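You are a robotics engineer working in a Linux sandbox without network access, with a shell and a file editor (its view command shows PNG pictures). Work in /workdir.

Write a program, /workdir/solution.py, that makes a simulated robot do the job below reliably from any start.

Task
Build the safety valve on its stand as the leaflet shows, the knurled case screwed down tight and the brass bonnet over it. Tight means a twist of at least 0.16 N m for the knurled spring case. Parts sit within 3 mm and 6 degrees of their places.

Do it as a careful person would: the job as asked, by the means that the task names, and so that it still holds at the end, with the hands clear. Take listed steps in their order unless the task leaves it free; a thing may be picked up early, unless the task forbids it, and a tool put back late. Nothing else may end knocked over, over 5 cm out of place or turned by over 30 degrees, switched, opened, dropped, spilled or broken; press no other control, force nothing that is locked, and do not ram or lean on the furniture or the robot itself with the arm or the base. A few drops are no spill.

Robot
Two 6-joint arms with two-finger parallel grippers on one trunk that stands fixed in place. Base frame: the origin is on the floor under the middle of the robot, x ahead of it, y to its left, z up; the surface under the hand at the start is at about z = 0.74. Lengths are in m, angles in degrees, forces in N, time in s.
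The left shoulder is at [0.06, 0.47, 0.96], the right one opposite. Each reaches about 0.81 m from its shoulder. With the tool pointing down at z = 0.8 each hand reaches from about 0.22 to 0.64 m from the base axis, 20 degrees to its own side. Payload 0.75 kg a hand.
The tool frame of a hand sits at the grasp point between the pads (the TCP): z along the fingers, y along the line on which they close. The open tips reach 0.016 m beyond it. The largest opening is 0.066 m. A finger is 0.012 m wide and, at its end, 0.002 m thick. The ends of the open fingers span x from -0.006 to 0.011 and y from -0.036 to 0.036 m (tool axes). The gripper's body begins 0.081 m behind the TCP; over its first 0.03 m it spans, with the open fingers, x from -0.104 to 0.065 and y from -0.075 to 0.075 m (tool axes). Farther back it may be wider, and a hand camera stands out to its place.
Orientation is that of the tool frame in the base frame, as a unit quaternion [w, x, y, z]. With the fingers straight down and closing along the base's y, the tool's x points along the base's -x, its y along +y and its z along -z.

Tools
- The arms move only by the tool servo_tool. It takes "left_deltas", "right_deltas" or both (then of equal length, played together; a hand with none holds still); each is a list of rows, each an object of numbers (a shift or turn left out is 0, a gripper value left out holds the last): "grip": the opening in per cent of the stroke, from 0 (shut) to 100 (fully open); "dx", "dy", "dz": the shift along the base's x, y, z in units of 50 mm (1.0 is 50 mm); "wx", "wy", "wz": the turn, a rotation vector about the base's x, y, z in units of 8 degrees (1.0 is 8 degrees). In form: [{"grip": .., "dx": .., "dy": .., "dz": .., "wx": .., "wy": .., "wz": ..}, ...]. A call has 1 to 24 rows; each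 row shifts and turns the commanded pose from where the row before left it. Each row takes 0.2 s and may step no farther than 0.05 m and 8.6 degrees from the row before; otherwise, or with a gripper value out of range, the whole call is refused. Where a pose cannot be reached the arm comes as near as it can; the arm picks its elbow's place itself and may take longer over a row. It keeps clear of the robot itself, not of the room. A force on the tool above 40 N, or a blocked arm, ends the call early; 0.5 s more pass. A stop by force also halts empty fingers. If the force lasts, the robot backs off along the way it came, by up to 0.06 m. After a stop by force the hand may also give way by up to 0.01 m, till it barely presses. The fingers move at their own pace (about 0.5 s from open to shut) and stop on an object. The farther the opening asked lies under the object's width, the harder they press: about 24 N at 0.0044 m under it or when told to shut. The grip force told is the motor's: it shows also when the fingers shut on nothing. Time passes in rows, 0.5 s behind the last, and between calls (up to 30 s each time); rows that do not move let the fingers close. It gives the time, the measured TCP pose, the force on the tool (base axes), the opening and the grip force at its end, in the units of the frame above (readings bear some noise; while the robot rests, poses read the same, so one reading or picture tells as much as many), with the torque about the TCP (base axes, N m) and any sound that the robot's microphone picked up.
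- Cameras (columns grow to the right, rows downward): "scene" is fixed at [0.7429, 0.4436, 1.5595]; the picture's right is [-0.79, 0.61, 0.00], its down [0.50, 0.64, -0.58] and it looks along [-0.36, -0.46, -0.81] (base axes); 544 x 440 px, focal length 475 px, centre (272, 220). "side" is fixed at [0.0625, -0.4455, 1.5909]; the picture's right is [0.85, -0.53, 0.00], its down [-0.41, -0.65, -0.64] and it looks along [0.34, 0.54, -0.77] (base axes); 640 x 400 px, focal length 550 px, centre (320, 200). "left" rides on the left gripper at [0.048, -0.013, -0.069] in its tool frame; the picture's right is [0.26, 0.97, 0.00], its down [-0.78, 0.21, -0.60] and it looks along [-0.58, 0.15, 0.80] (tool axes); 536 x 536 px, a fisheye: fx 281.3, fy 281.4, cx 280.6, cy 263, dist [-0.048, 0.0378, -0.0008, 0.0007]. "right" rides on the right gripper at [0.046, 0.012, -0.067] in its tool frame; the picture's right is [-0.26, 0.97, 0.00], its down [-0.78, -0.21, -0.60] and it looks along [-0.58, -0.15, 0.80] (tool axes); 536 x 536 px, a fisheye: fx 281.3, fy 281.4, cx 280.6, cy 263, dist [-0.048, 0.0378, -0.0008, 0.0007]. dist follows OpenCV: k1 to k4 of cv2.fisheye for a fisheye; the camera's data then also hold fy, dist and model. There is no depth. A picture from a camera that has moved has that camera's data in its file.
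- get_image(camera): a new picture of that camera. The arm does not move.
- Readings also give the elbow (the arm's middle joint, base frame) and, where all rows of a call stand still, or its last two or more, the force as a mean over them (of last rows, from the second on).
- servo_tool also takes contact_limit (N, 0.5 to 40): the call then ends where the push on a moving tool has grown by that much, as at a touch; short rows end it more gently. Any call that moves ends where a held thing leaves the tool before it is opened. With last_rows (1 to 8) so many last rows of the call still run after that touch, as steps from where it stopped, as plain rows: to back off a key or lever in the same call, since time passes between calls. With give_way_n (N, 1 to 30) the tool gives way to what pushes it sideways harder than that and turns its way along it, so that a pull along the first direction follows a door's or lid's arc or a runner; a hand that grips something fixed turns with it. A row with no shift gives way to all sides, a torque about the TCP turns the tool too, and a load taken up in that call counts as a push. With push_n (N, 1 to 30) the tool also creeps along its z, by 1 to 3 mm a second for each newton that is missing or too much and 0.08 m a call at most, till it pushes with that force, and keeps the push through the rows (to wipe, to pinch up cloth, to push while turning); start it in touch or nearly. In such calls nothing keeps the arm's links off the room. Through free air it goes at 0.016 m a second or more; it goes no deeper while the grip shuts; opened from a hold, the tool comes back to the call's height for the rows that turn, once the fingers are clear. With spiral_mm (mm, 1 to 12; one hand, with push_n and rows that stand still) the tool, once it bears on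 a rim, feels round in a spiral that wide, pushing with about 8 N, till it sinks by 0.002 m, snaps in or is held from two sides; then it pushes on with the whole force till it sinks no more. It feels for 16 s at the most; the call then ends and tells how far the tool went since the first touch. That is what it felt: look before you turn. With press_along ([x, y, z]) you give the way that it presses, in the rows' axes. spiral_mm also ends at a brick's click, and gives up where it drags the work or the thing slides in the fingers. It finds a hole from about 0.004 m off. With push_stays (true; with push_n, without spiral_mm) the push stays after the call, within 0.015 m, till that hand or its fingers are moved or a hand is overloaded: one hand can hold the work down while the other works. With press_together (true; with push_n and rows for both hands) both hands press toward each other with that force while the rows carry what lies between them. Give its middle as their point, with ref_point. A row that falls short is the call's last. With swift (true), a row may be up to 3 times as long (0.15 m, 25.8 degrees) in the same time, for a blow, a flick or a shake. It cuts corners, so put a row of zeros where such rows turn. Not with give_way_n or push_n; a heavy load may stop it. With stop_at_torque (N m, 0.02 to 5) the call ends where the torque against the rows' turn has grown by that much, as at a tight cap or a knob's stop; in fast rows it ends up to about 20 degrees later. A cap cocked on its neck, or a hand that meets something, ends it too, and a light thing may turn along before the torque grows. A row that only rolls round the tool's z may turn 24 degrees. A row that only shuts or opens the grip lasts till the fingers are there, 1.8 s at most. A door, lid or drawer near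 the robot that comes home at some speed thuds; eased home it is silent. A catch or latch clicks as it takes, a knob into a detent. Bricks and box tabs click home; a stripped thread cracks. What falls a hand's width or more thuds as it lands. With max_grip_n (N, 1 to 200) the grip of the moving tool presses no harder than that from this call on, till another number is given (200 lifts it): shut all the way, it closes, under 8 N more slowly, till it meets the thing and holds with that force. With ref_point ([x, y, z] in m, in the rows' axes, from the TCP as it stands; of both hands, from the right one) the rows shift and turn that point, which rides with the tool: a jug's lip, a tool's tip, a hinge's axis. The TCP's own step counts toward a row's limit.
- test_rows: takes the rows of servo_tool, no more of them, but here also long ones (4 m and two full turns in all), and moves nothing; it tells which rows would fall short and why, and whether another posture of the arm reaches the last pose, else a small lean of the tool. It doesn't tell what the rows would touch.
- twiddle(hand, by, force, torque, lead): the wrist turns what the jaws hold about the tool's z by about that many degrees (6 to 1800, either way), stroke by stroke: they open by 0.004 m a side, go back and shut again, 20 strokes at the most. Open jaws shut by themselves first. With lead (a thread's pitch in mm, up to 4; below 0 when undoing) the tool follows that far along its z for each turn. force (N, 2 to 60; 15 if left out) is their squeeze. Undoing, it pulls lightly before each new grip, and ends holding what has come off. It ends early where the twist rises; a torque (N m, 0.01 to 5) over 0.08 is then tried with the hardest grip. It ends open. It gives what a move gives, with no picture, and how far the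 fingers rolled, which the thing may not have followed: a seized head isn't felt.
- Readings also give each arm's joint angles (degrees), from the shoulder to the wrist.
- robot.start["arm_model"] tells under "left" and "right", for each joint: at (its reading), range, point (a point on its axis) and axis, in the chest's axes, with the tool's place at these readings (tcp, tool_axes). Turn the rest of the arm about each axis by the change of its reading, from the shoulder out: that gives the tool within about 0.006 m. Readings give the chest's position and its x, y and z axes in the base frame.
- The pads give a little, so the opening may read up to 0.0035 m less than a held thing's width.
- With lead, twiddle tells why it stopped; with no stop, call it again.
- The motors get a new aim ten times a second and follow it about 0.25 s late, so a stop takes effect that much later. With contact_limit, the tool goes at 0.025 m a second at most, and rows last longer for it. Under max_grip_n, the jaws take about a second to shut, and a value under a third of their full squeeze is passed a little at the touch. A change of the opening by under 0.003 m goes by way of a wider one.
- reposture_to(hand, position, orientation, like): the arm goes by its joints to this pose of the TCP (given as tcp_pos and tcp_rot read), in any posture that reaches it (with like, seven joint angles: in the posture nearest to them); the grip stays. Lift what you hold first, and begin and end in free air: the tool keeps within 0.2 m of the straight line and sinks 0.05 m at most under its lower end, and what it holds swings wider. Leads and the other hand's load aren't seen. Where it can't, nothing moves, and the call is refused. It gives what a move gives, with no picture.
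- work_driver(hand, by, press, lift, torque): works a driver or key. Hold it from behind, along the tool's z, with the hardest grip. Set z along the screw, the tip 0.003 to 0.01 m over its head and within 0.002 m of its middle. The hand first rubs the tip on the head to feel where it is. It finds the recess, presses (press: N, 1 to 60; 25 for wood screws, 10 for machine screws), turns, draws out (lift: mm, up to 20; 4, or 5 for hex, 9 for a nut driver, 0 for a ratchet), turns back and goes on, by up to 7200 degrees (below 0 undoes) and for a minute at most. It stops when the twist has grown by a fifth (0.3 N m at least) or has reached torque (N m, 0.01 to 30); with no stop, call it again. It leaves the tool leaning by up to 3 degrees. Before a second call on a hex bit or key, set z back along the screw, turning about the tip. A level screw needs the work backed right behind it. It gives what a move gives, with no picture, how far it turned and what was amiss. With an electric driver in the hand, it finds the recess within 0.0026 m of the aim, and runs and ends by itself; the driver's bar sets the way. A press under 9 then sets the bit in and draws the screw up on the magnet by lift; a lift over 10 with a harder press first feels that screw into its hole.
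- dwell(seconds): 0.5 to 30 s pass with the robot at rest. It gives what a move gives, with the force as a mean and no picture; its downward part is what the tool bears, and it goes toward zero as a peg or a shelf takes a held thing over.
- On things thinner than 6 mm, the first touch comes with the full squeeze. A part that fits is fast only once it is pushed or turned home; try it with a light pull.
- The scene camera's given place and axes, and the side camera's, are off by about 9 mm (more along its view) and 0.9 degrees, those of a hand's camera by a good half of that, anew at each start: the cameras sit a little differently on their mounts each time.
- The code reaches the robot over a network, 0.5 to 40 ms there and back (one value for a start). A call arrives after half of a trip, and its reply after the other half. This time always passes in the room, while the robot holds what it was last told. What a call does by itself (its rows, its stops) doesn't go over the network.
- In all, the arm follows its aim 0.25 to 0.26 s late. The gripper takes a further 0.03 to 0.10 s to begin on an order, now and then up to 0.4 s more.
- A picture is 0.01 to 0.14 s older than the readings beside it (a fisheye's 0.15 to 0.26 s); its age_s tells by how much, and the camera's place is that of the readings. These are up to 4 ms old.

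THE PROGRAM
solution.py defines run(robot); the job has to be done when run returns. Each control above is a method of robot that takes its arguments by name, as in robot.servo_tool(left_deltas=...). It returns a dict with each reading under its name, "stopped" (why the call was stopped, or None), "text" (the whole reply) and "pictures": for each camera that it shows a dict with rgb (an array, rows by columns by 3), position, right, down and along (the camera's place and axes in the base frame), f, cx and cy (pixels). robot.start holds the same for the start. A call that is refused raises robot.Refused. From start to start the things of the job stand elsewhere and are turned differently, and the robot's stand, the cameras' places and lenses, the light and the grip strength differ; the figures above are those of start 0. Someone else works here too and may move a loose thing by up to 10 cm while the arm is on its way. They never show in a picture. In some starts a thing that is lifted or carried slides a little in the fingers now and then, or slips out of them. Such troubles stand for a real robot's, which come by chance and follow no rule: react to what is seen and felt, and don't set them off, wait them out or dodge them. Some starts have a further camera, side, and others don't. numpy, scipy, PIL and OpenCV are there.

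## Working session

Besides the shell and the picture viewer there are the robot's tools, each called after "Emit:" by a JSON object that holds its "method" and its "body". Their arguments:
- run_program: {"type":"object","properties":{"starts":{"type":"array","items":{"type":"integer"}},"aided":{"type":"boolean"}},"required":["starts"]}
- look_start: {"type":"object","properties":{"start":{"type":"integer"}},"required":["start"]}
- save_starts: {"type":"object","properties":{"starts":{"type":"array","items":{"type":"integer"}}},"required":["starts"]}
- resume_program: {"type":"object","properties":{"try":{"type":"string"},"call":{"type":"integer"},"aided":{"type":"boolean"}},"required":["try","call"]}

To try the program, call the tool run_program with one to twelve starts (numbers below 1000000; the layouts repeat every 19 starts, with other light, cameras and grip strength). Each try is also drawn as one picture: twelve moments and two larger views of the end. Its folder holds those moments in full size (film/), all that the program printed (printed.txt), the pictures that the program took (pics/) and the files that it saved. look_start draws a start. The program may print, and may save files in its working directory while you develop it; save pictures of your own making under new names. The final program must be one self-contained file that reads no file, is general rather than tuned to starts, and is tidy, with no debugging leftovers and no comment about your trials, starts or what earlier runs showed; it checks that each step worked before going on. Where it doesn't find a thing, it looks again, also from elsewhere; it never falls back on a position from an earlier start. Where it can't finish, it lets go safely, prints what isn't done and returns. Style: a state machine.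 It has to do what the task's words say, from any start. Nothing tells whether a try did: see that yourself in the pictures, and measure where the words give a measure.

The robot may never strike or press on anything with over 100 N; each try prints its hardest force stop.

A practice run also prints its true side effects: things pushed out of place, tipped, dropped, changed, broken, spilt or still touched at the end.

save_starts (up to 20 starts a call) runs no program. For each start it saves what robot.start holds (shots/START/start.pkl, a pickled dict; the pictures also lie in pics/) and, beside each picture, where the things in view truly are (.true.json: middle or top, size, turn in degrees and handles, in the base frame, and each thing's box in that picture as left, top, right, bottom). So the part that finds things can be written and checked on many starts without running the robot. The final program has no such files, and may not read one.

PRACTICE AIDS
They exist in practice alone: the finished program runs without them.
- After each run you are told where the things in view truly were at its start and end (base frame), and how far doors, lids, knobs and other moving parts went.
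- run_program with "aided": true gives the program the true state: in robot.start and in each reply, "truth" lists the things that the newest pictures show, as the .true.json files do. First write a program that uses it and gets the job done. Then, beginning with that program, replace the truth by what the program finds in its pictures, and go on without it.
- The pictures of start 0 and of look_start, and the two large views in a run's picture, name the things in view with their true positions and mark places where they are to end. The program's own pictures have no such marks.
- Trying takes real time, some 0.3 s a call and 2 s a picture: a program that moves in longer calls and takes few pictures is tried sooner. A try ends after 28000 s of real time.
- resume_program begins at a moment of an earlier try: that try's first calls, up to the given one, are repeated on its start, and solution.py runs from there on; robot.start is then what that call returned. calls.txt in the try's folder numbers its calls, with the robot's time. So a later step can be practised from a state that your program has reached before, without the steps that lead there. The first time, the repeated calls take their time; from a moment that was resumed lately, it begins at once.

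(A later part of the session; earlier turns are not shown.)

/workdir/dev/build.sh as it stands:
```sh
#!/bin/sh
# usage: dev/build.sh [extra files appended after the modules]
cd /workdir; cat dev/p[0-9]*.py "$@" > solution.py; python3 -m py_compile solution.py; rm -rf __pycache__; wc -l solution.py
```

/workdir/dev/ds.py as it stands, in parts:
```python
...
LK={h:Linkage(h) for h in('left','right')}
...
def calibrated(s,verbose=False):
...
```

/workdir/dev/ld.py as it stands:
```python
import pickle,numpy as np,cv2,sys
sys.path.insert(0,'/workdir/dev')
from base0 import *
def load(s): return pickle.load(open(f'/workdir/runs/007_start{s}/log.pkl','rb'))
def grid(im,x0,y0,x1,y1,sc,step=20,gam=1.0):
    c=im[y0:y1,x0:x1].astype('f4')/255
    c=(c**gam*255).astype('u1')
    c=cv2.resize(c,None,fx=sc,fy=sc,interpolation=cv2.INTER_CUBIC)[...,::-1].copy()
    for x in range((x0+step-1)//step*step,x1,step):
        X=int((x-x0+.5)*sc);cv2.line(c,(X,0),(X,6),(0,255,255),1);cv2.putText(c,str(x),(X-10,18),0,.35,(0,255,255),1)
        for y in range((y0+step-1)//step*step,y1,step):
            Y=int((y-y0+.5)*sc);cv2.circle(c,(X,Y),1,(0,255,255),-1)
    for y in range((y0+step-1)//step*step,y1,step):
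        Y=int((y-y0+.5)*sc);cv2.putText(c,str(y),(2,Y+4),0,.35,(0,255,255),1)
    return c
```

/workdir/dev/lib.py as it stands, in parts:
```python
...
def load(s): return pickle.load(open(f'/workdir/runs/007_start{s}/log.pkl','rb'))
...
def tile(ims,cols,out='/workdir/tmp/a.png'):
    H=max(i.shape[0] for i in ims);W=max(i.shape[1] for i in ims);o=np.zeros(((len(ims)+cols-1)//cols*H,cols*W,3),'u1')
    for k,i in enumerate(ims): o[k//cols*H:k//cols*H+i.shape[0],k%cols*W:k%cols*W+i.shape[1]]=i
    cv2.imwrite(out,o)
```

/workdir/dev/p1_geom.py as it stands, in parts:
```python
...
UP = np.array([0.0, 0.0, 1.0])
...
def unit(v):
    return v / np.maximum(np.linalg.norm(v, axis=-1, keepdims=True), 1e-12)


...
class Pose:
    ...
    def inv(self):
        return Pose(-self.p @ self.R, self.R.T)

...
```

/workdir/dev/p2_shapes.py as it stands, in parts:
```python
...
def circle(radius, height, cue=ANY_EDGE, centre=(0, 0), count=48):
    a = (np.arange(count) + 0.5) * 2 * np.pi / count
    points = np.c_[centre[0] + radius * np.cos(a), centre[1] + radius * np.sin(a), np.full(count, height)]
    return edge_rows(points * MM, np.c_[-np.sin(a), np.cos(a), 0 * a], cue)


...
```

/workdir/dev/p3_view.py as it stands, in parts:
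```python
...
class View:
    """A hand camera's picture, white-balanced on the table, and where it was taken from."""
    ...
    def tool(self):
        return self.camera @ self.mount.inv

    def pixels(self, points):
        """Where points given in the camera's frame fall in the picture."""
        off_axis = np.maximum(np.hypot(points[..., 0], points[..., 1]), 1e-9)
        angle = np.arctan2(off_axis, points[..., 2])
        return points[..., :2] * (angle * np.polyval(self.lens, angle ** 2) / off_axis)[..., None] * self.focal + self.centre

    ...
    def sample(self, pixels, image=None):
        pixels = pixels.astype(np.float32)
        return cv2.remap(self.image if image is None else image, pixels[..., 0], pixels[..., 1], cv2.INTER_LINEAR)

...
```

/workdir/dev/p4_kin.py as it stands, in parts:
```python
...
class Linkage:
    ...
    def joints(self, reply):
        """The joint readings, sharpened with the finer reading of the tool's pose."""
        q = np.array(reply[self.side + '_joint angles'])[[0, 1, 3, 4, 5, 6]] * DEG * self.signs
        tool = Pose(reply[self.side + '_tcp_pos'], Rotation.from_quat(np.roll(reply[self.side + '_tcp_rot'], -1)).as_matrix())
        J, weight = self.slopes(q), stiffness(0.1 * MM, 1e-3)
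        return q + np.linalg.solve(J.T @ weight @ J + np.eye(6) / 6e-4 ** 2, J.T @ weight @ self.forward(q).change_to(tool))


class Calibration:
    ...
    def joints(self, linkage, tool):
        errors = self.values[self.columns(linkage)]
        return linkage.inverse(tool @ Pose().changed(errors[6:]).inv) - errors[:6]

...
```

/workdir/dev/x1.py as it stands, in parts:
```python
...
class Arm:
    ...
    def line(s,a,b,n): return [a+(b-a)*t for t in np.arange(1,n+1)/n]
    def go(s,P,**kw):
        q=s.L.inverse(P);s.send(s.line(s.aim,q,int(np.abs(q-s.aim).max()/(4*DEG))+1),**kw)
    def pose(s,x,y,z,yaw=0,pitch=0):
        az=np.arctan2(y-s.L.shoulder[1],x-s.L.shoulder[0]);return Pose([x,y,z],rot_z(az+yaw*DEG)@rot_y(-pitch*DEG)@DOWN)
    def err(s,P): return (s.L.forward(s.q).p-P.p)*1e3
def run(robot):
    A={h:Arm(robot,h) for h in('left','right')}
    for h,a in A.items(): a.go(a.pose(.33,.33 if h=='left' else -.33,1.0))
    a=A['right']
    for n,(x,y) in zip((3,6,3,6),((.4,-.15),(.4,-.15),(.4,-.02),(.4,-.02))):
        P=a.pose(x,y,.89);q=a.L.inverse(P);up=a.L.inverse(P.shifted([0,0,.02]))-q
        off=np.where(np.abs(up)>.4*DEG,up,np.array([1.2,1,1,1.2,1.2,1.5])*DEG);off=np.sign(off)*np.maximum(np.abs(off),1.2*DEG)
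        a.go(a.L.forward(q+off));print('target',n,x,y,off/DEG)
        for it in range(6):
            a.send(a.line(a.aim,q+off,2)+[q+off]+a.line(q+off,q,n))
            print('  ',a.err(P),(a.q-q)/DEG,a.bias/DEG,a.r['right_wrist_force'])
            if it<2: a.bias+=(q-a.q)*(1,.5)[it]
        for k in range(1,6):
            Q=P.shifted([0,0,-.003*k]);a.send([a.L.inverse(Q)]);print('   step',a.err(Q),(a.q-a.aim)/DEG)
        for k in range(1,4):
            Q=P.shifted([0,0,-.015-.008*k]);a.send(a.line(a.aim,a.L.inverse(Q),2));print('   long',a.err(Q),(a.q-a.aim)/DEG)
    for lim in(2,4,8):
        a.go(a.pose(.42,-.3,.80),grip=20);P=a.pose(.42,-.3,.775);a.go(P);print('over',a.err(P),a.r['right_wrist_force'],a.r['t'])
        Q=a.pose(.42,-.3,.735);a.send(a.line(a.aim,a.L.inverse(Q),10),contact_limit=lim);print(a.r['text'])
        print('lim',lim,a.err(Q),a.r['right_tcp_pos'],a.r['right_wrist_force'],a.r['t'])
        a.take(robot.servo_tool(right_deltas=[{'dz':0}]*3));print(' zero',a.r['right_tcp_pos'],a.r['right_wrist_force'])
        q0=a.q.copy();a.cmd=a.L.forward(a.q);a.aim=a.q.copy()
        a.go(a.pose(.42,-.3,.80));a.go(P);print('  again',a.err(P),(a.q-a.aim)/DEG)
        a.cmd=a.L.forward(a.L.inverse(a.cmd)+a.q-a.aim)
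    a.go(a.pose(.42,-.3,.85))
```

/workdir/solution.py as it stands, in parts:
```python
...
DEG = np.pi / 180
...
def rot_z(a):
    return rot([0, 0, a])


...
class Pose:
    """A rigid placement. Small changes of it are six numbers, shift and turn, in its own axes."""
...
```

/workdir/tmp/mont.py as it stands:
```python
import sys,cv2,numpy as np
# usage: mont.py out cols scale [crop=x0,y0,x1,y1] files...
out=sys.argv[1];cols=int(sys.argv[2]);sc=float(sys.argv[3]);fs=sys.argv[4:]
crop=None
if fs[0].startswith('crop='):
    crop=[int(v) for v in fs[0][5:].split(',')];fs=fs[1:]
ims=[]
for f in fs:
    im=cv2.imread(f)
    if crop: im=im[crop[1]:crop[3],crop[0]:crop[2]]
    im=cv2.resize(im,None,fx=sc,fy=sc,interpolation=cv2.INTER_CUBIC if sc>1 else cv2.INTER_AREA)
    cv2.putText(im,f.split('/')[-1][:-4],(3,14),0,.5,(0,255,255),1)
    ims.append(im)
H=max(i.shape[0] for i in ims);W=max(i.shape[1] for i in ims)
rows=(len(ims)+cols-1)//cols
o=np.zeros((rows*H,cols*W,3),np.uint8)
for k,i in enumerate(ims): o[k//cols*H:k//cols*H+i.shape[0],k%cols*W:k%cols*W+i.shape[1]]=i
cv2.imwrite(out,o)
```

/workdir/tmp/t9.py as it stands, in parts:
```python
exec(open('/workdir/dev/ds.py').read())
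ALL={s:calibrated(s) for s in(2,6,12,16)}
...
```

Emit:
{"method": "run_program", "body": {"starts": [2], "aided": true}}

```text
start 2: the program ran to its end; ended at 112 s after 81 calls; force stops 0; side effects: none; picture: runs/008_start2/film.png
truly, at the start (base frame, m): valve spindle middle [0.356, -0.128, 0.776], turned -156.0 degrees; valve spring middle [0.491, -0.042, 0.755], turned -53.0 degrees; spring collar middle [0.485, 0.242, 0.744], turned 150.0 degrees; brass bonnet middle [0.48, -0.132, 0.778], turned -129.0 degrees; knurled spring case middle [0.502, 0.011, 0.77], turned 95.0 degrees; safety valve leaflet middle [0.71, 0.056, 0.873], turned -97.0 degrees
truly, at the end (base frame, m): valve spindle middle [0.356, -0.128, 0.776], turned -156.0 degrees; valve spring middle [0.491, -0.042, 0.755], turned -53.0 degrees; spring collar middle [0.485, 0.242, 0.744], turned 150.0 degrees; brass bonnet middle [0.48, -0.132, 0.778], turned -129.0 degrees; knurled spring case middle [0.502, 0.011, 0.77], turned 95.0 degrees; steam whistle middle [0.525, -0.615, 0.754], turned -82.0 degrees; card box left inner wall middle [0.525, -0.708, 0.741], turned to 0.0 degrees (shut 90.0, open 0.0)
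truly, parts that move: card box left inner wall turns from 90 (shut) to 0 (open) degrees: 0 at the start, 0 to 0 on the way, 0 at the end
 -0.3027, 0.7565] [-1.2, -0.1, 0.7]
  again [0.89 2.55 3.98] [ 0.57 -1.02  0.9  -0.91 -1.49 -0.2 ]
over [-2.52  2.19 -0.64] [0.5, 0.5, 1.0] 100.3
t: 102.2
left_tcp_pos: [0.3309, 0.3316, 1.0082]
left_tcp_rot: [0.005, 0.235, 0.972, -0.011]
left_wrist_force: [0.3, -0.6, -0.4]
left_moment: [0.01, 0.01, -0.01]
left_gripper_width: 0.0661
left_gripper_force: 0.1
left_joint angles: [26.3, -9.9, 0.0, 111.0, 1.2, 78.1, -1.2]
left_elbow: [0.0672, 0.4652, 1.2656]
right_tcp_pos: [0.4165, -0.2987, 0.7563]
right_tcp_rot: [-0.002, -0.221, 0.975, -0.001]
right_wrist_force: [0.7, -1.0, 3.6]
right_moment: [-0.02, -0.05, -0.02]
right_gripper_width: 0.0132
right_gripper_force: 0.1
right_joint angles: [25.7, 30.9, 0.0, 109.4, -0.2, 40.1, 0.3]
right_elbow: [0.2456, -0.3812, 1.1879]
right joints allow a turn about the tool's z of: [170.0, -170.0]
chest position: [-0.0001, -0.0001, 0.9601]
chest axes: [[1.0, 0.0, 0.0001], [0.0, 1.0, 0.0], [-0.0001, 0.0, 1.0]]
stopped in row 7 (right hand): the force on the tool changed by as much as was asked; the commanded pose now lies on the row's line, as far along as the tool got
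lim 4 [-3.47  1.29 21.34] [0.4165, -0.2987, 0.7563] [0.7, -1.0, 3.6] 102.2
 zero [0.4165, -0.2987, 0.7564] [0.7, -0.2, 0.2]
  again [ 1.39 -0.47  4.27] [ 0.29 -1.07  0.9  -1.31 -1.21  0.01]
over [-0.39  0.29 -0.2 ] [0.8, 0.5, 0.6] 106.4
t: 108.3
left_tcp_pos: [0.3311, 0.3314, 1.0083]
left_tcp_rot: [0.005, 0.235, 0.972, -0.011]
left_wrist_force: [-0.1, -0.5, -0.2]
left_moment: [0.04, -0.03, 0.0]
left_gripper_width: 0.0661
left_gripper_force: 0.0
left_joint angles: [26.3, -9.9, 0.0, 111.0, 1.2, 78.1, -1.2]
left_elbow: [0.0672, 0.4652, 1.2656]
right_tcp_pos: [0.4184, -0.3006, 0.7564]
right_tcp_rot: [-0.003, -0.22, 0.976, -0.002]
right_wrist_force: [0.8, 0.8, 3.8]
right_moment: [-0.04, -0.04, -0.03]
right_gripper_width: 0.0133
right_gripper_force: 0.3
right_joint angles: [25.3, 31.0, 0.0, 109.1, -0.1, 40.3, -0.1]
right_elbow: [0.2446, -0.3806, 1.1827]
right joints allow a turn about the tool's z of: [170.0, -170.0]
chest position: [-0.0002, -0.0001, 0.9601]
chest axes: [[1.0, 0.0, 0.0001], [0.0, 1.0, 0.0], [-0.0001, 0.0, 1.0]]
stopped in row 7 (right hand): the force on the tool changed by as much as was asked; the commanded pose now lies on the row's line, as far along as the tool got
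lim 8 [-1.56 -0.64 21.44] [0.4184, -0.3006, 0.7564] [0.8, 0.8, 3.8] 108.3
 zero [0.4184, -0.3006, 0.7564] [2.1, 1.5, 1.2]
  again [-0.01 -3.03  4.81] [-0.06 -1.5   1.59 -1.   -1.59  0.3 ]
```

```bash
cd /workdir; head -90 runs/008_start2/printed.txt
```

```text
target 3 0.4 -0.15 [ 1.2  -1.35 -1.83  1.2   3.18  1.5 ]
   [-1.15 -0.55 -0.49] [-0.39  0.03  0.06  1.1   0.25 -0.67] [0. 0. 0. 0. 0. 0.] [-0.5, 1.0, 1.1]
   [ 0.51 -0.54  1.26] [-0.09 -0.16  0.01 -0.01  0.04 -0.11] [ 0.39 -0.03 -0.06 -1.1  -0.25  0.67] [-0.1, 0.4, 0.0]
   [ 0.99 -0.69  0.16] [-0.18  0.18 -0.33  0.1   0.38 -0.29] [ 0.43  0.05 -0.07 -1.1  -0.27  0.73] [-0.3, 0.6, 1.1]
   [ 0.1  -0.57  1.33] [-0.03 -0.08 -0.14 -0.08  0.33 -0.09] [ 0.43  0.05 -0.07 -1.1  -0.27  0.73] [-0.4, 0.2, 0.5]
   [0.93 0.64 0.93] [-0.1   0.05 -0.27  0.2   0.08  0.03] [ 0.43  0.05 -0.07 -1.1  -0.27  0.73] [-0.5, -0.9, 0.7]
   [0.77 1.24 0.2 ] [-0.15  0.31 -0.55  0.5   0.35 -0.29] [ 0.43  0.05 -0.07 -1.1  -0.27  0.73] [0.1, 0.2, 1.9]
   step [0.44 0.85 0.55] [-0.13  0.14 -0.34  0.42  0.23 -0.27]
   step [0.71 0.95 0.4 ] [-0.14  0.26 -0.52  0.43  0.39 -0.28]
   step [0.23 0.29 0.93] [-0.16  0.07 -0.32  0.42  0.37 -0.28]
   step [ 1.55 -0.18  0.81] [-0.14  0.11 -0.35 -0.01  0.23 -0.3 ]
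   step [ 2.21 -0.03  1.09] [-0.15  0.17 -0.51 -0.1   0.29 -0.29]
   long [ 1.9  -0.59  0.38] [-0.17  0.11 -0.28 -0.11  0.12 -0.3 ]
   long [ 1.6  -0.63  0.6 ] [-0.15  0.05 -0.21 -0.11  0.12 -0.29]
   long [ 1.25 -0.98  0.59] [-0.15 -0.04 -0.05 -0.11  0.04 -0.29]
target 6 0.4 -0.15 [ 1.2  -1.35 -1.83  1.2   3.18  1.5 ]
   [1.09 0.41 0.91] [-0.13  0.03 -0.24  0.19  0.05 -0.18] [ 0.43  0.05 -0.07 -1.1  -0.27  0.73] [0.0, 0.3, 1.5]
   [-0.56  1.   -0.66] [ 0.05  0.25 -0.28  0.21  0.27  0.02] [ 0.57  0.02  0.17 -1.29 -0.32  0.91] [0.5, 0.4, 2.3]
   [ 0.01 -0.68  1.04] [-0.06  0.04 -0.29 -0.01  0.56 -0.21] [ 0.54 -0.1   0.31 -1.4  -0.46  0.9 ] [-0.1, 0.7, 1.6]
   [-0.34 -0.64  1.49] [-0.07 -0.1  -0.14  0.1   0.45 -0.29] [ 0.54 -0.1   0.31 -1.4  -0.46  0.9 ] [0.2, -0.2, 0.5]
   [ 0.63 -0.67 -0.4 ] [-0.15 -0.    0.09  0.09 -0.14 -0.31] [ 0.54 -0.1   0.31 -1.4  -0.46  0.9 ] [-0.6, 0.6, 1.1]
   [ 1.07 -1.1  -0.34] [-0.19  0.09 -0.07  0.01  0.08 -0.39] [ 0.54 -0.1   0.31 -1.4  -0.46  0.9 ] [0.1, 0.8, 1.7]
   step [ 1.72 -1.33  0.58] [-0.19 -0.03 -0.06 -0.17  0.01 -0.4 ]
   step [ 1.83 -1.14  1.09] [-0.19 -0.03 -0.17 -0.17  0.13 -0.4 ]
   step [ 2.14 -0.82  0.27] [-0.19  0.11 -0.24 -0.17  0.05 -0.4 ]
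   step [ 2.03 -1.11  0.73] [-0.2   0.03 -0.2  -0.18  0.1  -0.4 ]
   step [ 2.4  -0.75  1.1 ] [-0.2   0.08 -0.37 -0.18  0.21 -0.4 ]
   long [ 1.43 -1.63  0.22] [-0.19 -0.04  0.02 -0.19  0.01 -0.4 ]
   long [ 1.83 -1.51  0.91] [-0.23 -0.05 -0.1  -0.16  0.11 -0.41]
   long [ 1.73 -1.88  0.27] [-0.24 -0.09  0.1  -0.19 -0.11 -0.41]
target 3 0.4 -0.02 [ 1.2   1.2  -3.22  1.2   3.54  1.5 ]
   [ 0.32  0.35 -4.94] [ 0.14  0.7  -0.38 -0.41  0.03  0.39] [ 0.54 -0.1   0.31 -1.4  -0.46  0.9 ] [4.3, 6.1, 0.2]
   [ 0.07 -0.16  0.24] [-0.1   0.42 -0.84  0.23  0.81  0.31] [ 0.4  -0.8   0.69 -0.98 -0.49  0.51] [4.8, 6.1, 0.4]
   [ 0.29  0.82 -0.19] [-0.01  0.22 -0.38  0.11  0.1  -0.17] [ 0.45 -1.01  1.11 -1.1  -0.9   0.35] [3.9, 6.3, 0.3]
   [-0.21 -0.19  1.05] [-0.06 -0.45  0.65  0.2  -0.49 -0.08] [ 0.45 -1.01  1.11 -1.1  -0.9   0.35] [4.6, 6.7, 0.4]
   [0.09 0.15 0.88] [-0.    0.09 -0.34  0.01  0.3   0.1 ] [ 0.45 -1.01  1.11 -1.1  -0.9   0.35] [3.8, 6.5, 0.8]
   [-0.27 -0.18  0.46] [-0.02 -0.02 -0.05  0.09  0.15  0.01] [ 0.45 -1.01  1.11 -1.1  -0.9   0.35] [4.4, 6.4, 0.5]
   step [-0.84 -0.96 -5.29] [-0.03 -0.13  1.27  0.1  -1.04 -0.07]
   step [ 0.21 -1.31 -3.07] [-0.06 -0.21  0.99 -0.1  -0.8  -0.07]
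   step [-0.17 -1.91 -4.27] [-0.03 -0.32  1.44 -0.2  -1.08 -0.06]
   step [ 0.1  -1.71 -1.37] [-0.05 -0.42  1.06 -0.18 -0.69 -0.07]
   step [ 0.34 -1.73 -1.71] [-0.06 -0.48  1.24 -0.21 -0.93 -0.1 ]
   long [ 0.96 -0.94  1.94] [-0.07 -0.75  1.05 -0.19 -0.88 -0.07]
   long [ 1.   -1.07  2.59] [-0.08 -0.86  1.14 -0.18 -0.93 -0.07]
   long [ 0.78 -1.48  1.99] [-0.09 -0.87  1.28 -0.17 -0.96 -0.08]
target 6 0.4 -0.02 [ 1.2   1.2  -3.22  1.2   3.54  1.5 ]
   [-0.59  0.55  0.5 ] [ 0.11  0.03 -0.15 -0.09  0.13  0.31] [ 0.45 -1.01  1.11 -1.1  -0.9   0.35] [4.4, 6.8, 0.4]
   [-0.43  0.18 -0.08] [-0.06  0.35 -0.64  0.3   0.63 -0.08] [ 0.34 -1.04  1.26 -1.01 -1.03  0.04] [2.4, 5.1, -0.2]
   [-0.2   0.09  1.14] [-0.05 -0.25  0.26  0.19 -0.18 -0.08] [ 0.37 -1.22  1.58 -1.16 -1.35  0.08] [3.9, 5.7, 0.4]
   [-0.15  0.45  0.74] [ 0.03 -0.16  0.15  0.02 -0.19 -0.48] [ 0.37 -1.22  1.58 -1.16 -1.35  0.08] [4.4, 5.8, -0.1]
   [ 0.37 -0.02 -0.37] [-0.07 -0.25  0.55  0.1  -0.59 -0.18] [ 0.37 -1.22  1.58 -1.16 -1.35  0.08] [3.7, 6.4, -0.2]
   [ 0.02  0.58 -0.07] [ 0.1   0.04 -0.05 -0.19 -0.09 -0.3 ] [ 0.37 -1.22  1.58 -1.16 -1.35  0.08] [4.5, 6.6, -0.6]
   step [ 0.81 -0.38 -0.94] [-0.02 -0.13  0.43 -0.19 -0.49 -0.4 ]
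   step [ 0.4  -1.08 -1.27] [-0.05 -0.23  0.68 -0.13 -0.51 -0.41]
   step [ 0.75 -0.73 -1.57] [-0.06 -0.32  0.92 -0.12 -0.9  -0.49]
   step [ 0.46 -0.93 -1.35] [-0.05 -0.41  1.04 -0.12 -0.92 -0.49]
   step [ 0.58 -0.9   0.41] [-0.06 -0.45  0.77 -0.12 -0.62 -0.49]
   long [ 0.74 -1.11  1.8 ] [-0.08 -0.51  0.62 -0.13 -0.39 -0.49]
   long [ 1.48 -0.35  2.24] [-0.11 -0.13 -0.19 -0.1   0.12 -0.5 ]
   long [1.94 0.13 3.28] [-0.11 -0.13 -0.38 -0.1   0.19 -0.5 ]
over [-2.63 -2.11 10.69] [0.9, 1.2, 0.3] 93.7
t: 95.9
left_tcp_pos: [0.3309, 0.3316, 1.0082]
left_tcp_rot: [0.005, 0.235, 0.972, -0.011]
left_wrist_force: [0.2, -0.6, -0.9]
left_moment: [0.0, -0.02, 0.02]
left_gripper_width: 0.0661
left_gripper_force: 0.1
left_joint angles: [26.3, -9.9, 0.0, 111.0, 1.2, 78.1, -1.2]
left_elbow: [0.0672, 0.4652, 1.2656]
right_tcp_pos: [0.4164, -0.3027, 0.7564]
right_tcp_rot: [0.002, -0.227, 0.974, 0.003]
right_wrist_force: [0.0, 0.7, 2.7]
right_moment: [0.0, -0.08, 0.0]
right_gripper_width: 0.0132
right_gripper_force: 0.0
right_joint angles: [25.0, 30.4, 0.0, 110.4, 0.5, 39.0, -1.7]
right_elbow: [0.2428, -0.3838, 1.191]
right joints allow a turn about the tool's z of: [170.0, -170.0]
chest position: [-0.0001, -0.0001, 0.9601]
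chest axes: [[1.0, 0.0, 0.0001], [0.0, 1.0, 0.0], [-0.0001, 0.0, 1.0]]
stopped in row 9 (right hand): the force on the tool changed by as much as was asked; the commanded pose now lies on the row's line, as far along as the tool got
lim 2 [-3.62 -2.71 21.45] [0.4164, -0.3027, 0.7564] [0.0, 0.7, 2.7] 95.9
 zero [0.4164, -0.3027, 0.7565] [-1.2, -0.1, 0.7]
  again [0.89 2.55 3.98] [ 0.57 -1.02  0.9  -0.91 -1.49 -0.2 ]
over [-2.52  2.19 -0.64] [0.5, 0.5, 1.0] 100.3
t: 102.2
left_tcp_pos: [0.3309, 0.3316, 1.0082]
left_tcp_rot: [0.005, 0.235, 0.972, -0.011]
left_wrist_force: [0.3, -0.6, -0.4]
```

```bash
cd /workdir
python3 - <<'E'
s=open('dev/x1.py').read()
s=s[:s.index('def run(robot)')]
open('dev/xa.py','w').write(s)
open('dev/x2.py','w').write(s+'''
import pickle
def run(robot):
    A={h:Arm(robot,h) for h in('left','right')};log=[]
    for h,a in A.items(): a.go(a.pose(.33,.33 if h=='left' else -.33,1.0))
    a,b=A['right'],A['left']
    a.go(a.pose(.42,-.15,1.0,0,45));P=a.pose(.49,-.03,.95,0,65);a.go(P)
    b.go(b.pose(.33,.13,1.1,-5,5))
    for grip,rolls in((100,range(-150,151,30)),(25,(90,45,0,-90))):
      for k in rolls:
        a.go(P@Pose(R=rot_z(k*DEG)),grip=grip);r=robot.dwell(seconds=.5)
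        log.append(dict(r={k:v for k,v in r.items() if k not in('pictures','text')},pic=robot.get_image(camera='left')['pictures']['left']))
    pickle.dump(log,open('log.pkl','wb'))
''')
E
dev/build.sh dev/x2.py
```

```text
579 solution.py
```

Emit:
{"method": "run_program", "body": {"starts": [2], "aided": true}}

```text
start 2: the program ran to its end; ended at 107 s after 58 calls; force stops 0; side effects: none; picture: runs/009_start2/film.png
truly, at the start (base frame, m): valve spindle middle [0.356, -0.128, 0.776], turned -156.0 degrees; valve spring middle [0.491, -0.042, 0.755], turned -53.0 degrees; spring collar middle [0.485, 0.242, 0.744], turned 150.0 degrees; brass bonnet middle [0.48, -0.132, 0.778], turned -129.0 degrees; knurled spring case middle [0.502, 0.011, 0.77], turned 95.0 degrees; safety valve leaflet middle [0.71, 0.056, 0.873], turned -97.0 degrees
truly, at the end (base frame, m): valve spindle middle [0.356, -0.128, 0.776], turned -156.0 degrees; valve spring middle [0.491, -0.042, 0.755], turned -53.0 degrees; spring collar middle [0.485, 0.242, 0.744], turned 150.0 degrees; brass bonnet middle [0.48, -0.132, 0.778], turned -129.0 degrees; knurled spring case middle [0.502, 0.011, 0.77], turned 95.0 degrees; safety valve leaflet middle [0.71, 0.056, 0.873], turned -97.0 degrees
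```

```bash
cd /workdir; cat > tmp/t10.py <<'E'
exec(open('/workdir/dev/ds.py').read())
C,VV=calibrated(2);L=pickle.load(open('runs/009_start2/log.pkl','rb'));m=VV['left'][0].mount
ims=[];G=[]
for e in L:
    v=View(e['pic']);cam=C.tool(LK['left'],LK['left'].joints(e['r']))@m;T=C.tool(LK['right'],LK['right'].joints(e['r']))
    c=T.inv@cam;G.append((v,c))
    # plane through the tool axis, facing the camera
    side=unit(np.cross(c.p*[1,1,0],UP));n=360
    a,z=np.meshgrid(np.linspace(-.15,.15,300),np.linspace(-.30,.06,n))
    P=a[...,None]*side+z[...,None]*UP
    im=(np.clip(v.sample(v.pixels(c.inv(P)))[...,::-1],0,1)**.5*255).astype('u1').copy()
    for k in range(-3,2): cv2.line(im,(0,300+k*50*2//2),(8,300+k*50),(0,0,255))
    cv2.circle(im,(150,300),2,(255,0,255),-1);cv2.putText(im,str(side[:2].round(2)),(2,14),0,.45,(0,255,255));ims.append(im)
tile(ims,5)
E
python3 tmp/t10.py
```

```text
(no output)
```

View /workdir/tmp/a.png

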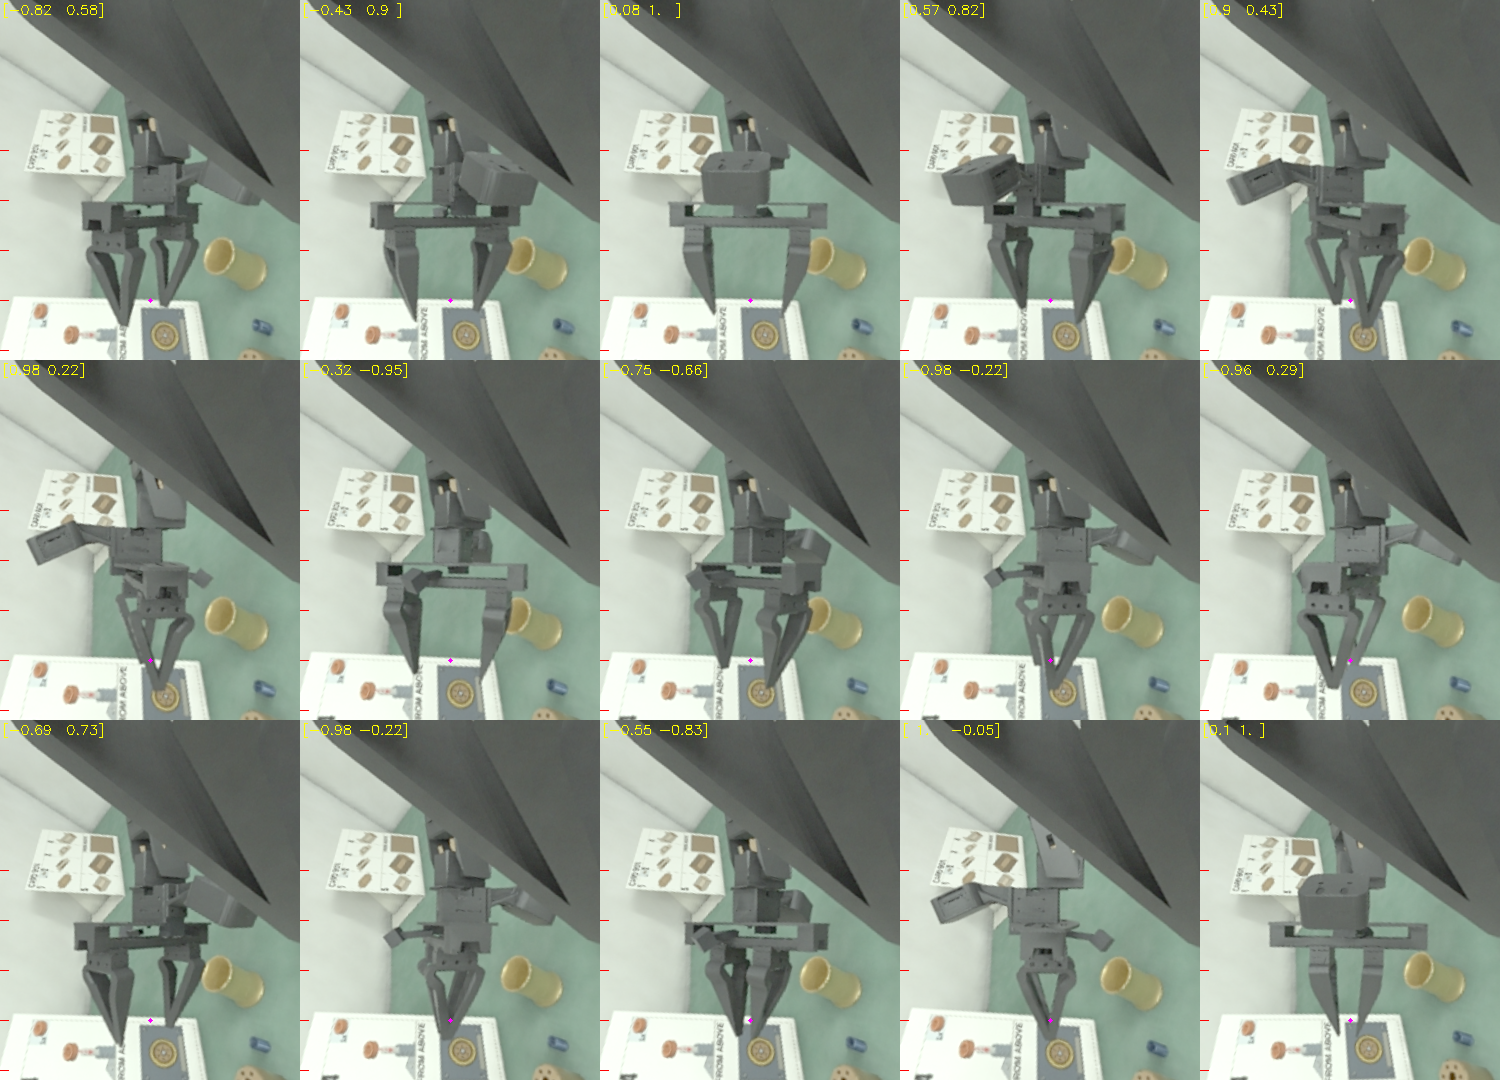

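```bash
cd /workdir
python3 - <<'E'
import json,glob,pickle,numpy as np
np.set_printoptions(precision=3,suppress=True,linewidth=170)
for s in range(19):
    T={}
    for f in glob.glob(f'/workdir/shots/{s}/pics/*.true.json'):
        j=json.load(open(f));j=j if isinstance(j,list) else j.get('things',j)
        for t in j: T[t['name']]=t
    l=T['safety valve leaflet'];a=np.radians(l['yaw']+90);n=np.array([np.cos(a),np.sin(a)])
    st=pickle.load(open(f'/workdir/shots/{s}/start.pkl','rb'))
    gap=sorted((round(-(np.array(t['centre'][:2])-l['centre'][:2])@n-.0965,3),k.split()[-1]) for k,t in T.items() if k.split()[-1] in('spindle','spring','collar','case','bonnet'))[:2]
    print(s,l['centre'][:2],l['yaw'],l['size'],gap,[(k,t['centre'][:2]) for k,t in T.items() if k.split()[-1] not in('spindle','spring','collar','case','bonnet','leaflet')][:2],st['left_tcp_pos'],st['right_tcp_pos'])
E
python3 tmp/mont.py tmp/a.png 4 0.7 shots/1/pics/000_left.png shots/1/pics/000_right.png shots/4/pics/000_left.png shots/4/pics/000_right.png shots/8/pics/000_left.png shots/8/pics/000_right.png shots/13/pics/000_left.png shots/13/pics/000_right.png shots/0/pics/000_side.png shots/4/pics/000_scene.png shots/8/pics/000_scene.png shots/13/pics/000_scene.png
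```

```text
Traceback (most recent call last):
  File "<stdin>", line 8, in <module>
KeyError: 'safety valve leaflet'
```

View /workdir/tmp/a.png

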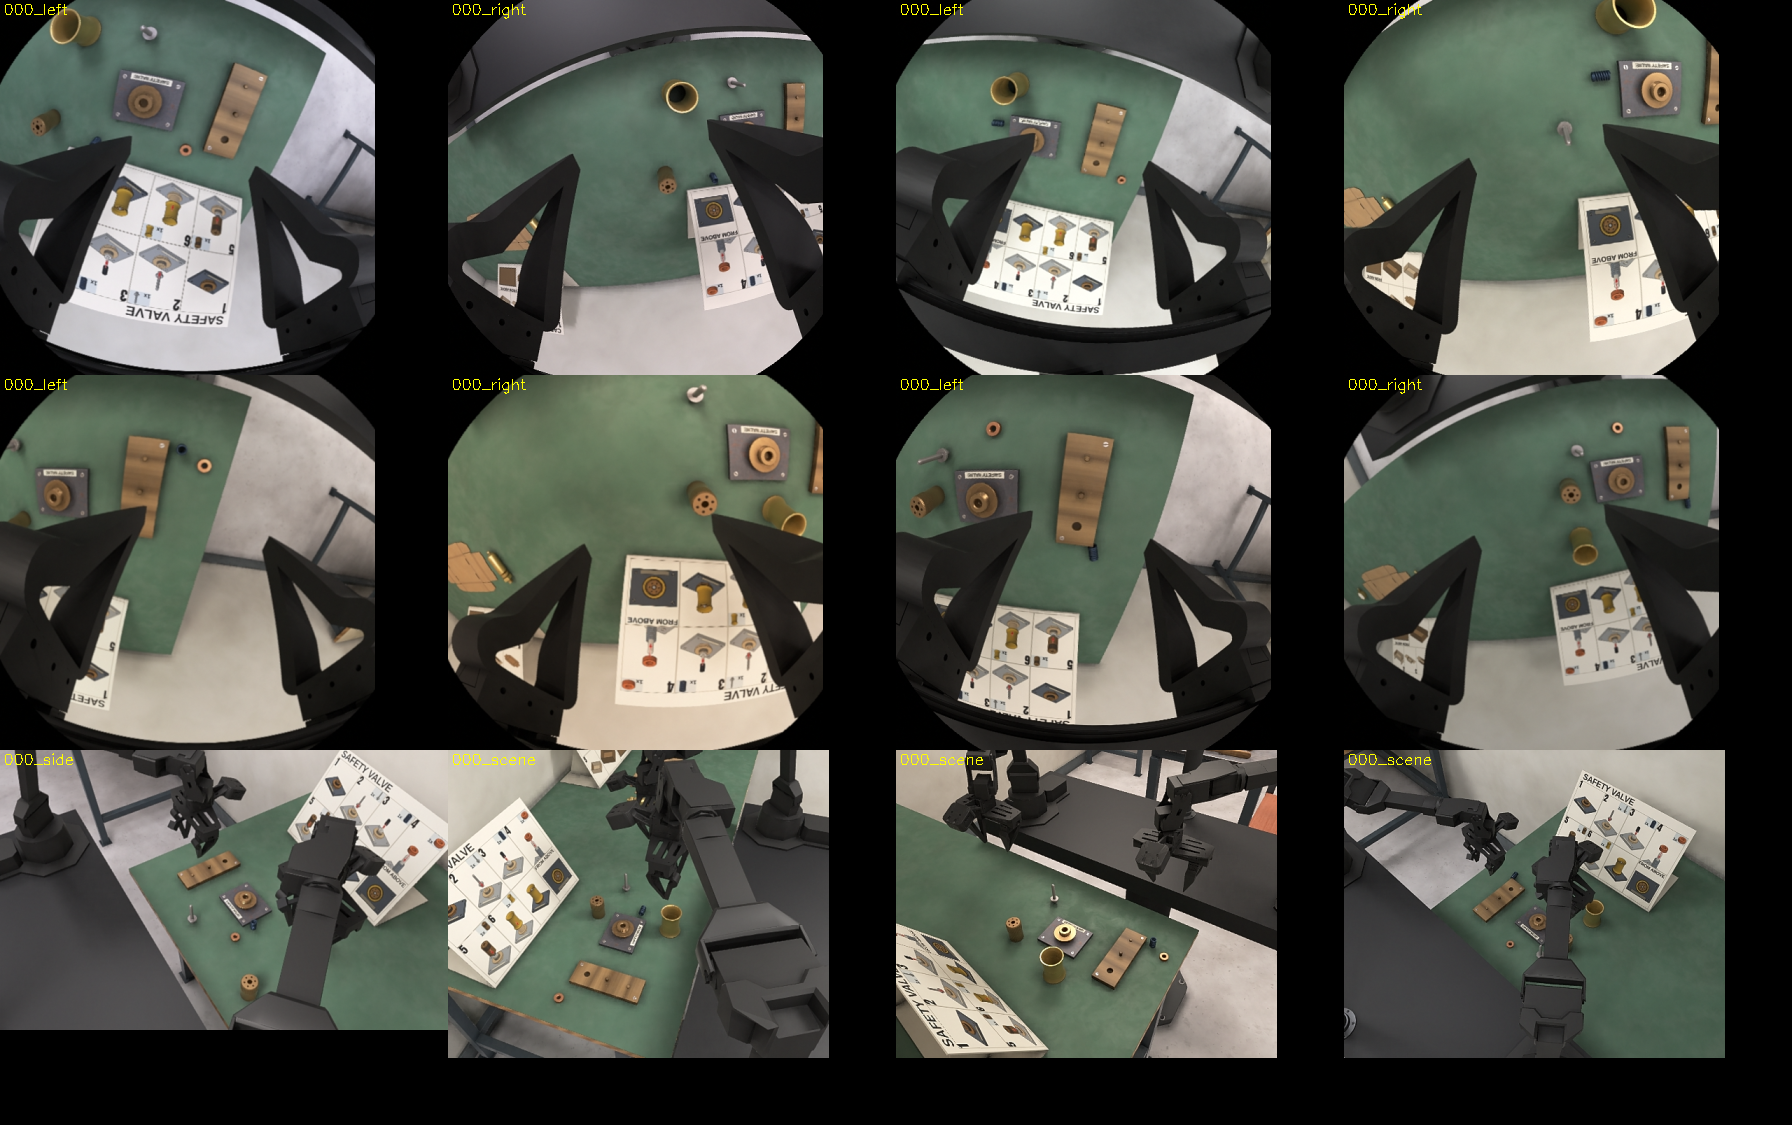

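```bash
cd /workdir; python3 - <<'E'
import json,glob,pickle,numpy as np
np.set_printoptions(precision=3,suppress=True,linewidth=170)
for s in range(19):
    T={}
    for f in glob.glob(f'/workdir/shots/{s}/pics/*.true.json'):
        j=json.load(open(f));j=j if isinstance(j,list) else j.get('things',j)
        for t in j: T[t['name']]=t
    st=pickle.load(open(f'/workdir/shots/{s}/start.pkl','rb'))
    l=T.get('safety valve leaflet')
    if l is None: print(s,list(T)[5:],st['left_tcp_pos'],st['right_tcp_pos']);continue
    a=np.radians(l['yaw']+90);n=np.array([np.cos(a),np.sin(a)])
    gap=sorted((round(float(-(np.array(t['centre'][:2])-l['centre'][:2])@n-.0965),3),k.split()[-1]) for k,t in T.items() if k.split()[-1] in('spindle','spring','collar','case','bonnet'))[:2]
    print(s,l['centre'][:2],l['yaw'],l['size'],gap,st['left_tcp_pos'],st['right_tcp_pos'])
E
```

```text
0 [] [0.3343, 0.1148, 0.9951] [0.3616, -0.2087, 1.0528]
1 [0.648, 0.167] -95.0 [0.42, 0.193, 0.265] [(0.032, 'spring'), (0.054, 'case')] [0.3716, 0.1905, 1.0256] [0.2762, -0.0841, 1.0794]
2 [0.71, 0.056] -97.0 [0.42, 0.193, 0.265] [(0.104, 'case'), (0.109, 'bonnet')] [0.3275, 0.1332, 1.0225] [0.2696, -0.1039, 1.0676]
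3 [0.755, 0.0] -105.0 [0.42, 0.193, 0.265] [(0.138, 'collar'), (0.149, 'spindle')] [0.3886, 0.2147, 0.9827] [0.2804, -0.0679, 1.0385]
4 [0.724, 0.077] -93.0 [0.42, 0.193, 0.265] [(0.123, 'case'), (0.158, 'collar')] [0.2605, 0.1276, 1.0834] [0.385, -0.1592, 0.983]
5 [] [0.2729, 0.0975, 1.0672] [0.2619, -0.1228, 1.0668]
6 [] [0.3389, 0.0988, 1.0268] [0.3066, -0.1768, 1.0818]
7 [] [0.3523, 0.2259, 1.0554] [0.3314, -0.1196, 1.0102]
8 [0.726, -0.154] -102.0 [0.42, 0.193, 0.265] [(0.135, 'bonnet'), (0.143, 'case')] [0.322, 0.1461, 0.9973] [0.4115, -0.2578, 0.9959]
9 [] [0.3418, 0.0908, 1.0183] [0.3437, -0.237, 1.0035]
10 [] [0.2759, 0.0894, 1.0693] [0.3783, -0.2657, 1.0534]
11 [] [0.3276, 0.1345, 1.0536] [0.3236, -0.142, 1.0399]
12 [0.746, -0.061] -95.0 [0.42, 0.193, 0.265] [(0.102, 'bonnet'), (0.186, 'collar')] [0.2659, 0.1155, 1.0745] [0.3751, -0.1835, 1.0116]
13 [] [0.3501, 0.0396, 0.9582] [0.3197, -0.2705, 1.0891]
14 [0.704, 0.004] -79.0 [0.42, 0.193, 0.265] [(0.116, 'collar'), (0.126, 'bonnet')] [0.316, 0.1598, 1.0484] [0.3777, -0.1771, 0.9877]
15 [] [0.3298, 0.1278, 1.0442] [0.2699, -0.1031, 1.0579]
16 [] [0.2724, 0.0988, 1.0675] [0.3192, -0.1518, 1.0512]
17 [0.715, -0.077] -78.0 [0.42, 0.193, 0.265] [(0.107, 'collar'), (0.144, 'spring')] [0.3512, 0.0294, 0.9575] [0.4164, -0.3749, 1.0602]
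18 [0.742, -0.093] -105.0 [0.42, 0.193, 0.265] [(0.121, 'bonnet'), (0.182, 'spring')] [0.2598, 0.1288, 1.0727] [0.3304, -0.1233, 0.9861]
```

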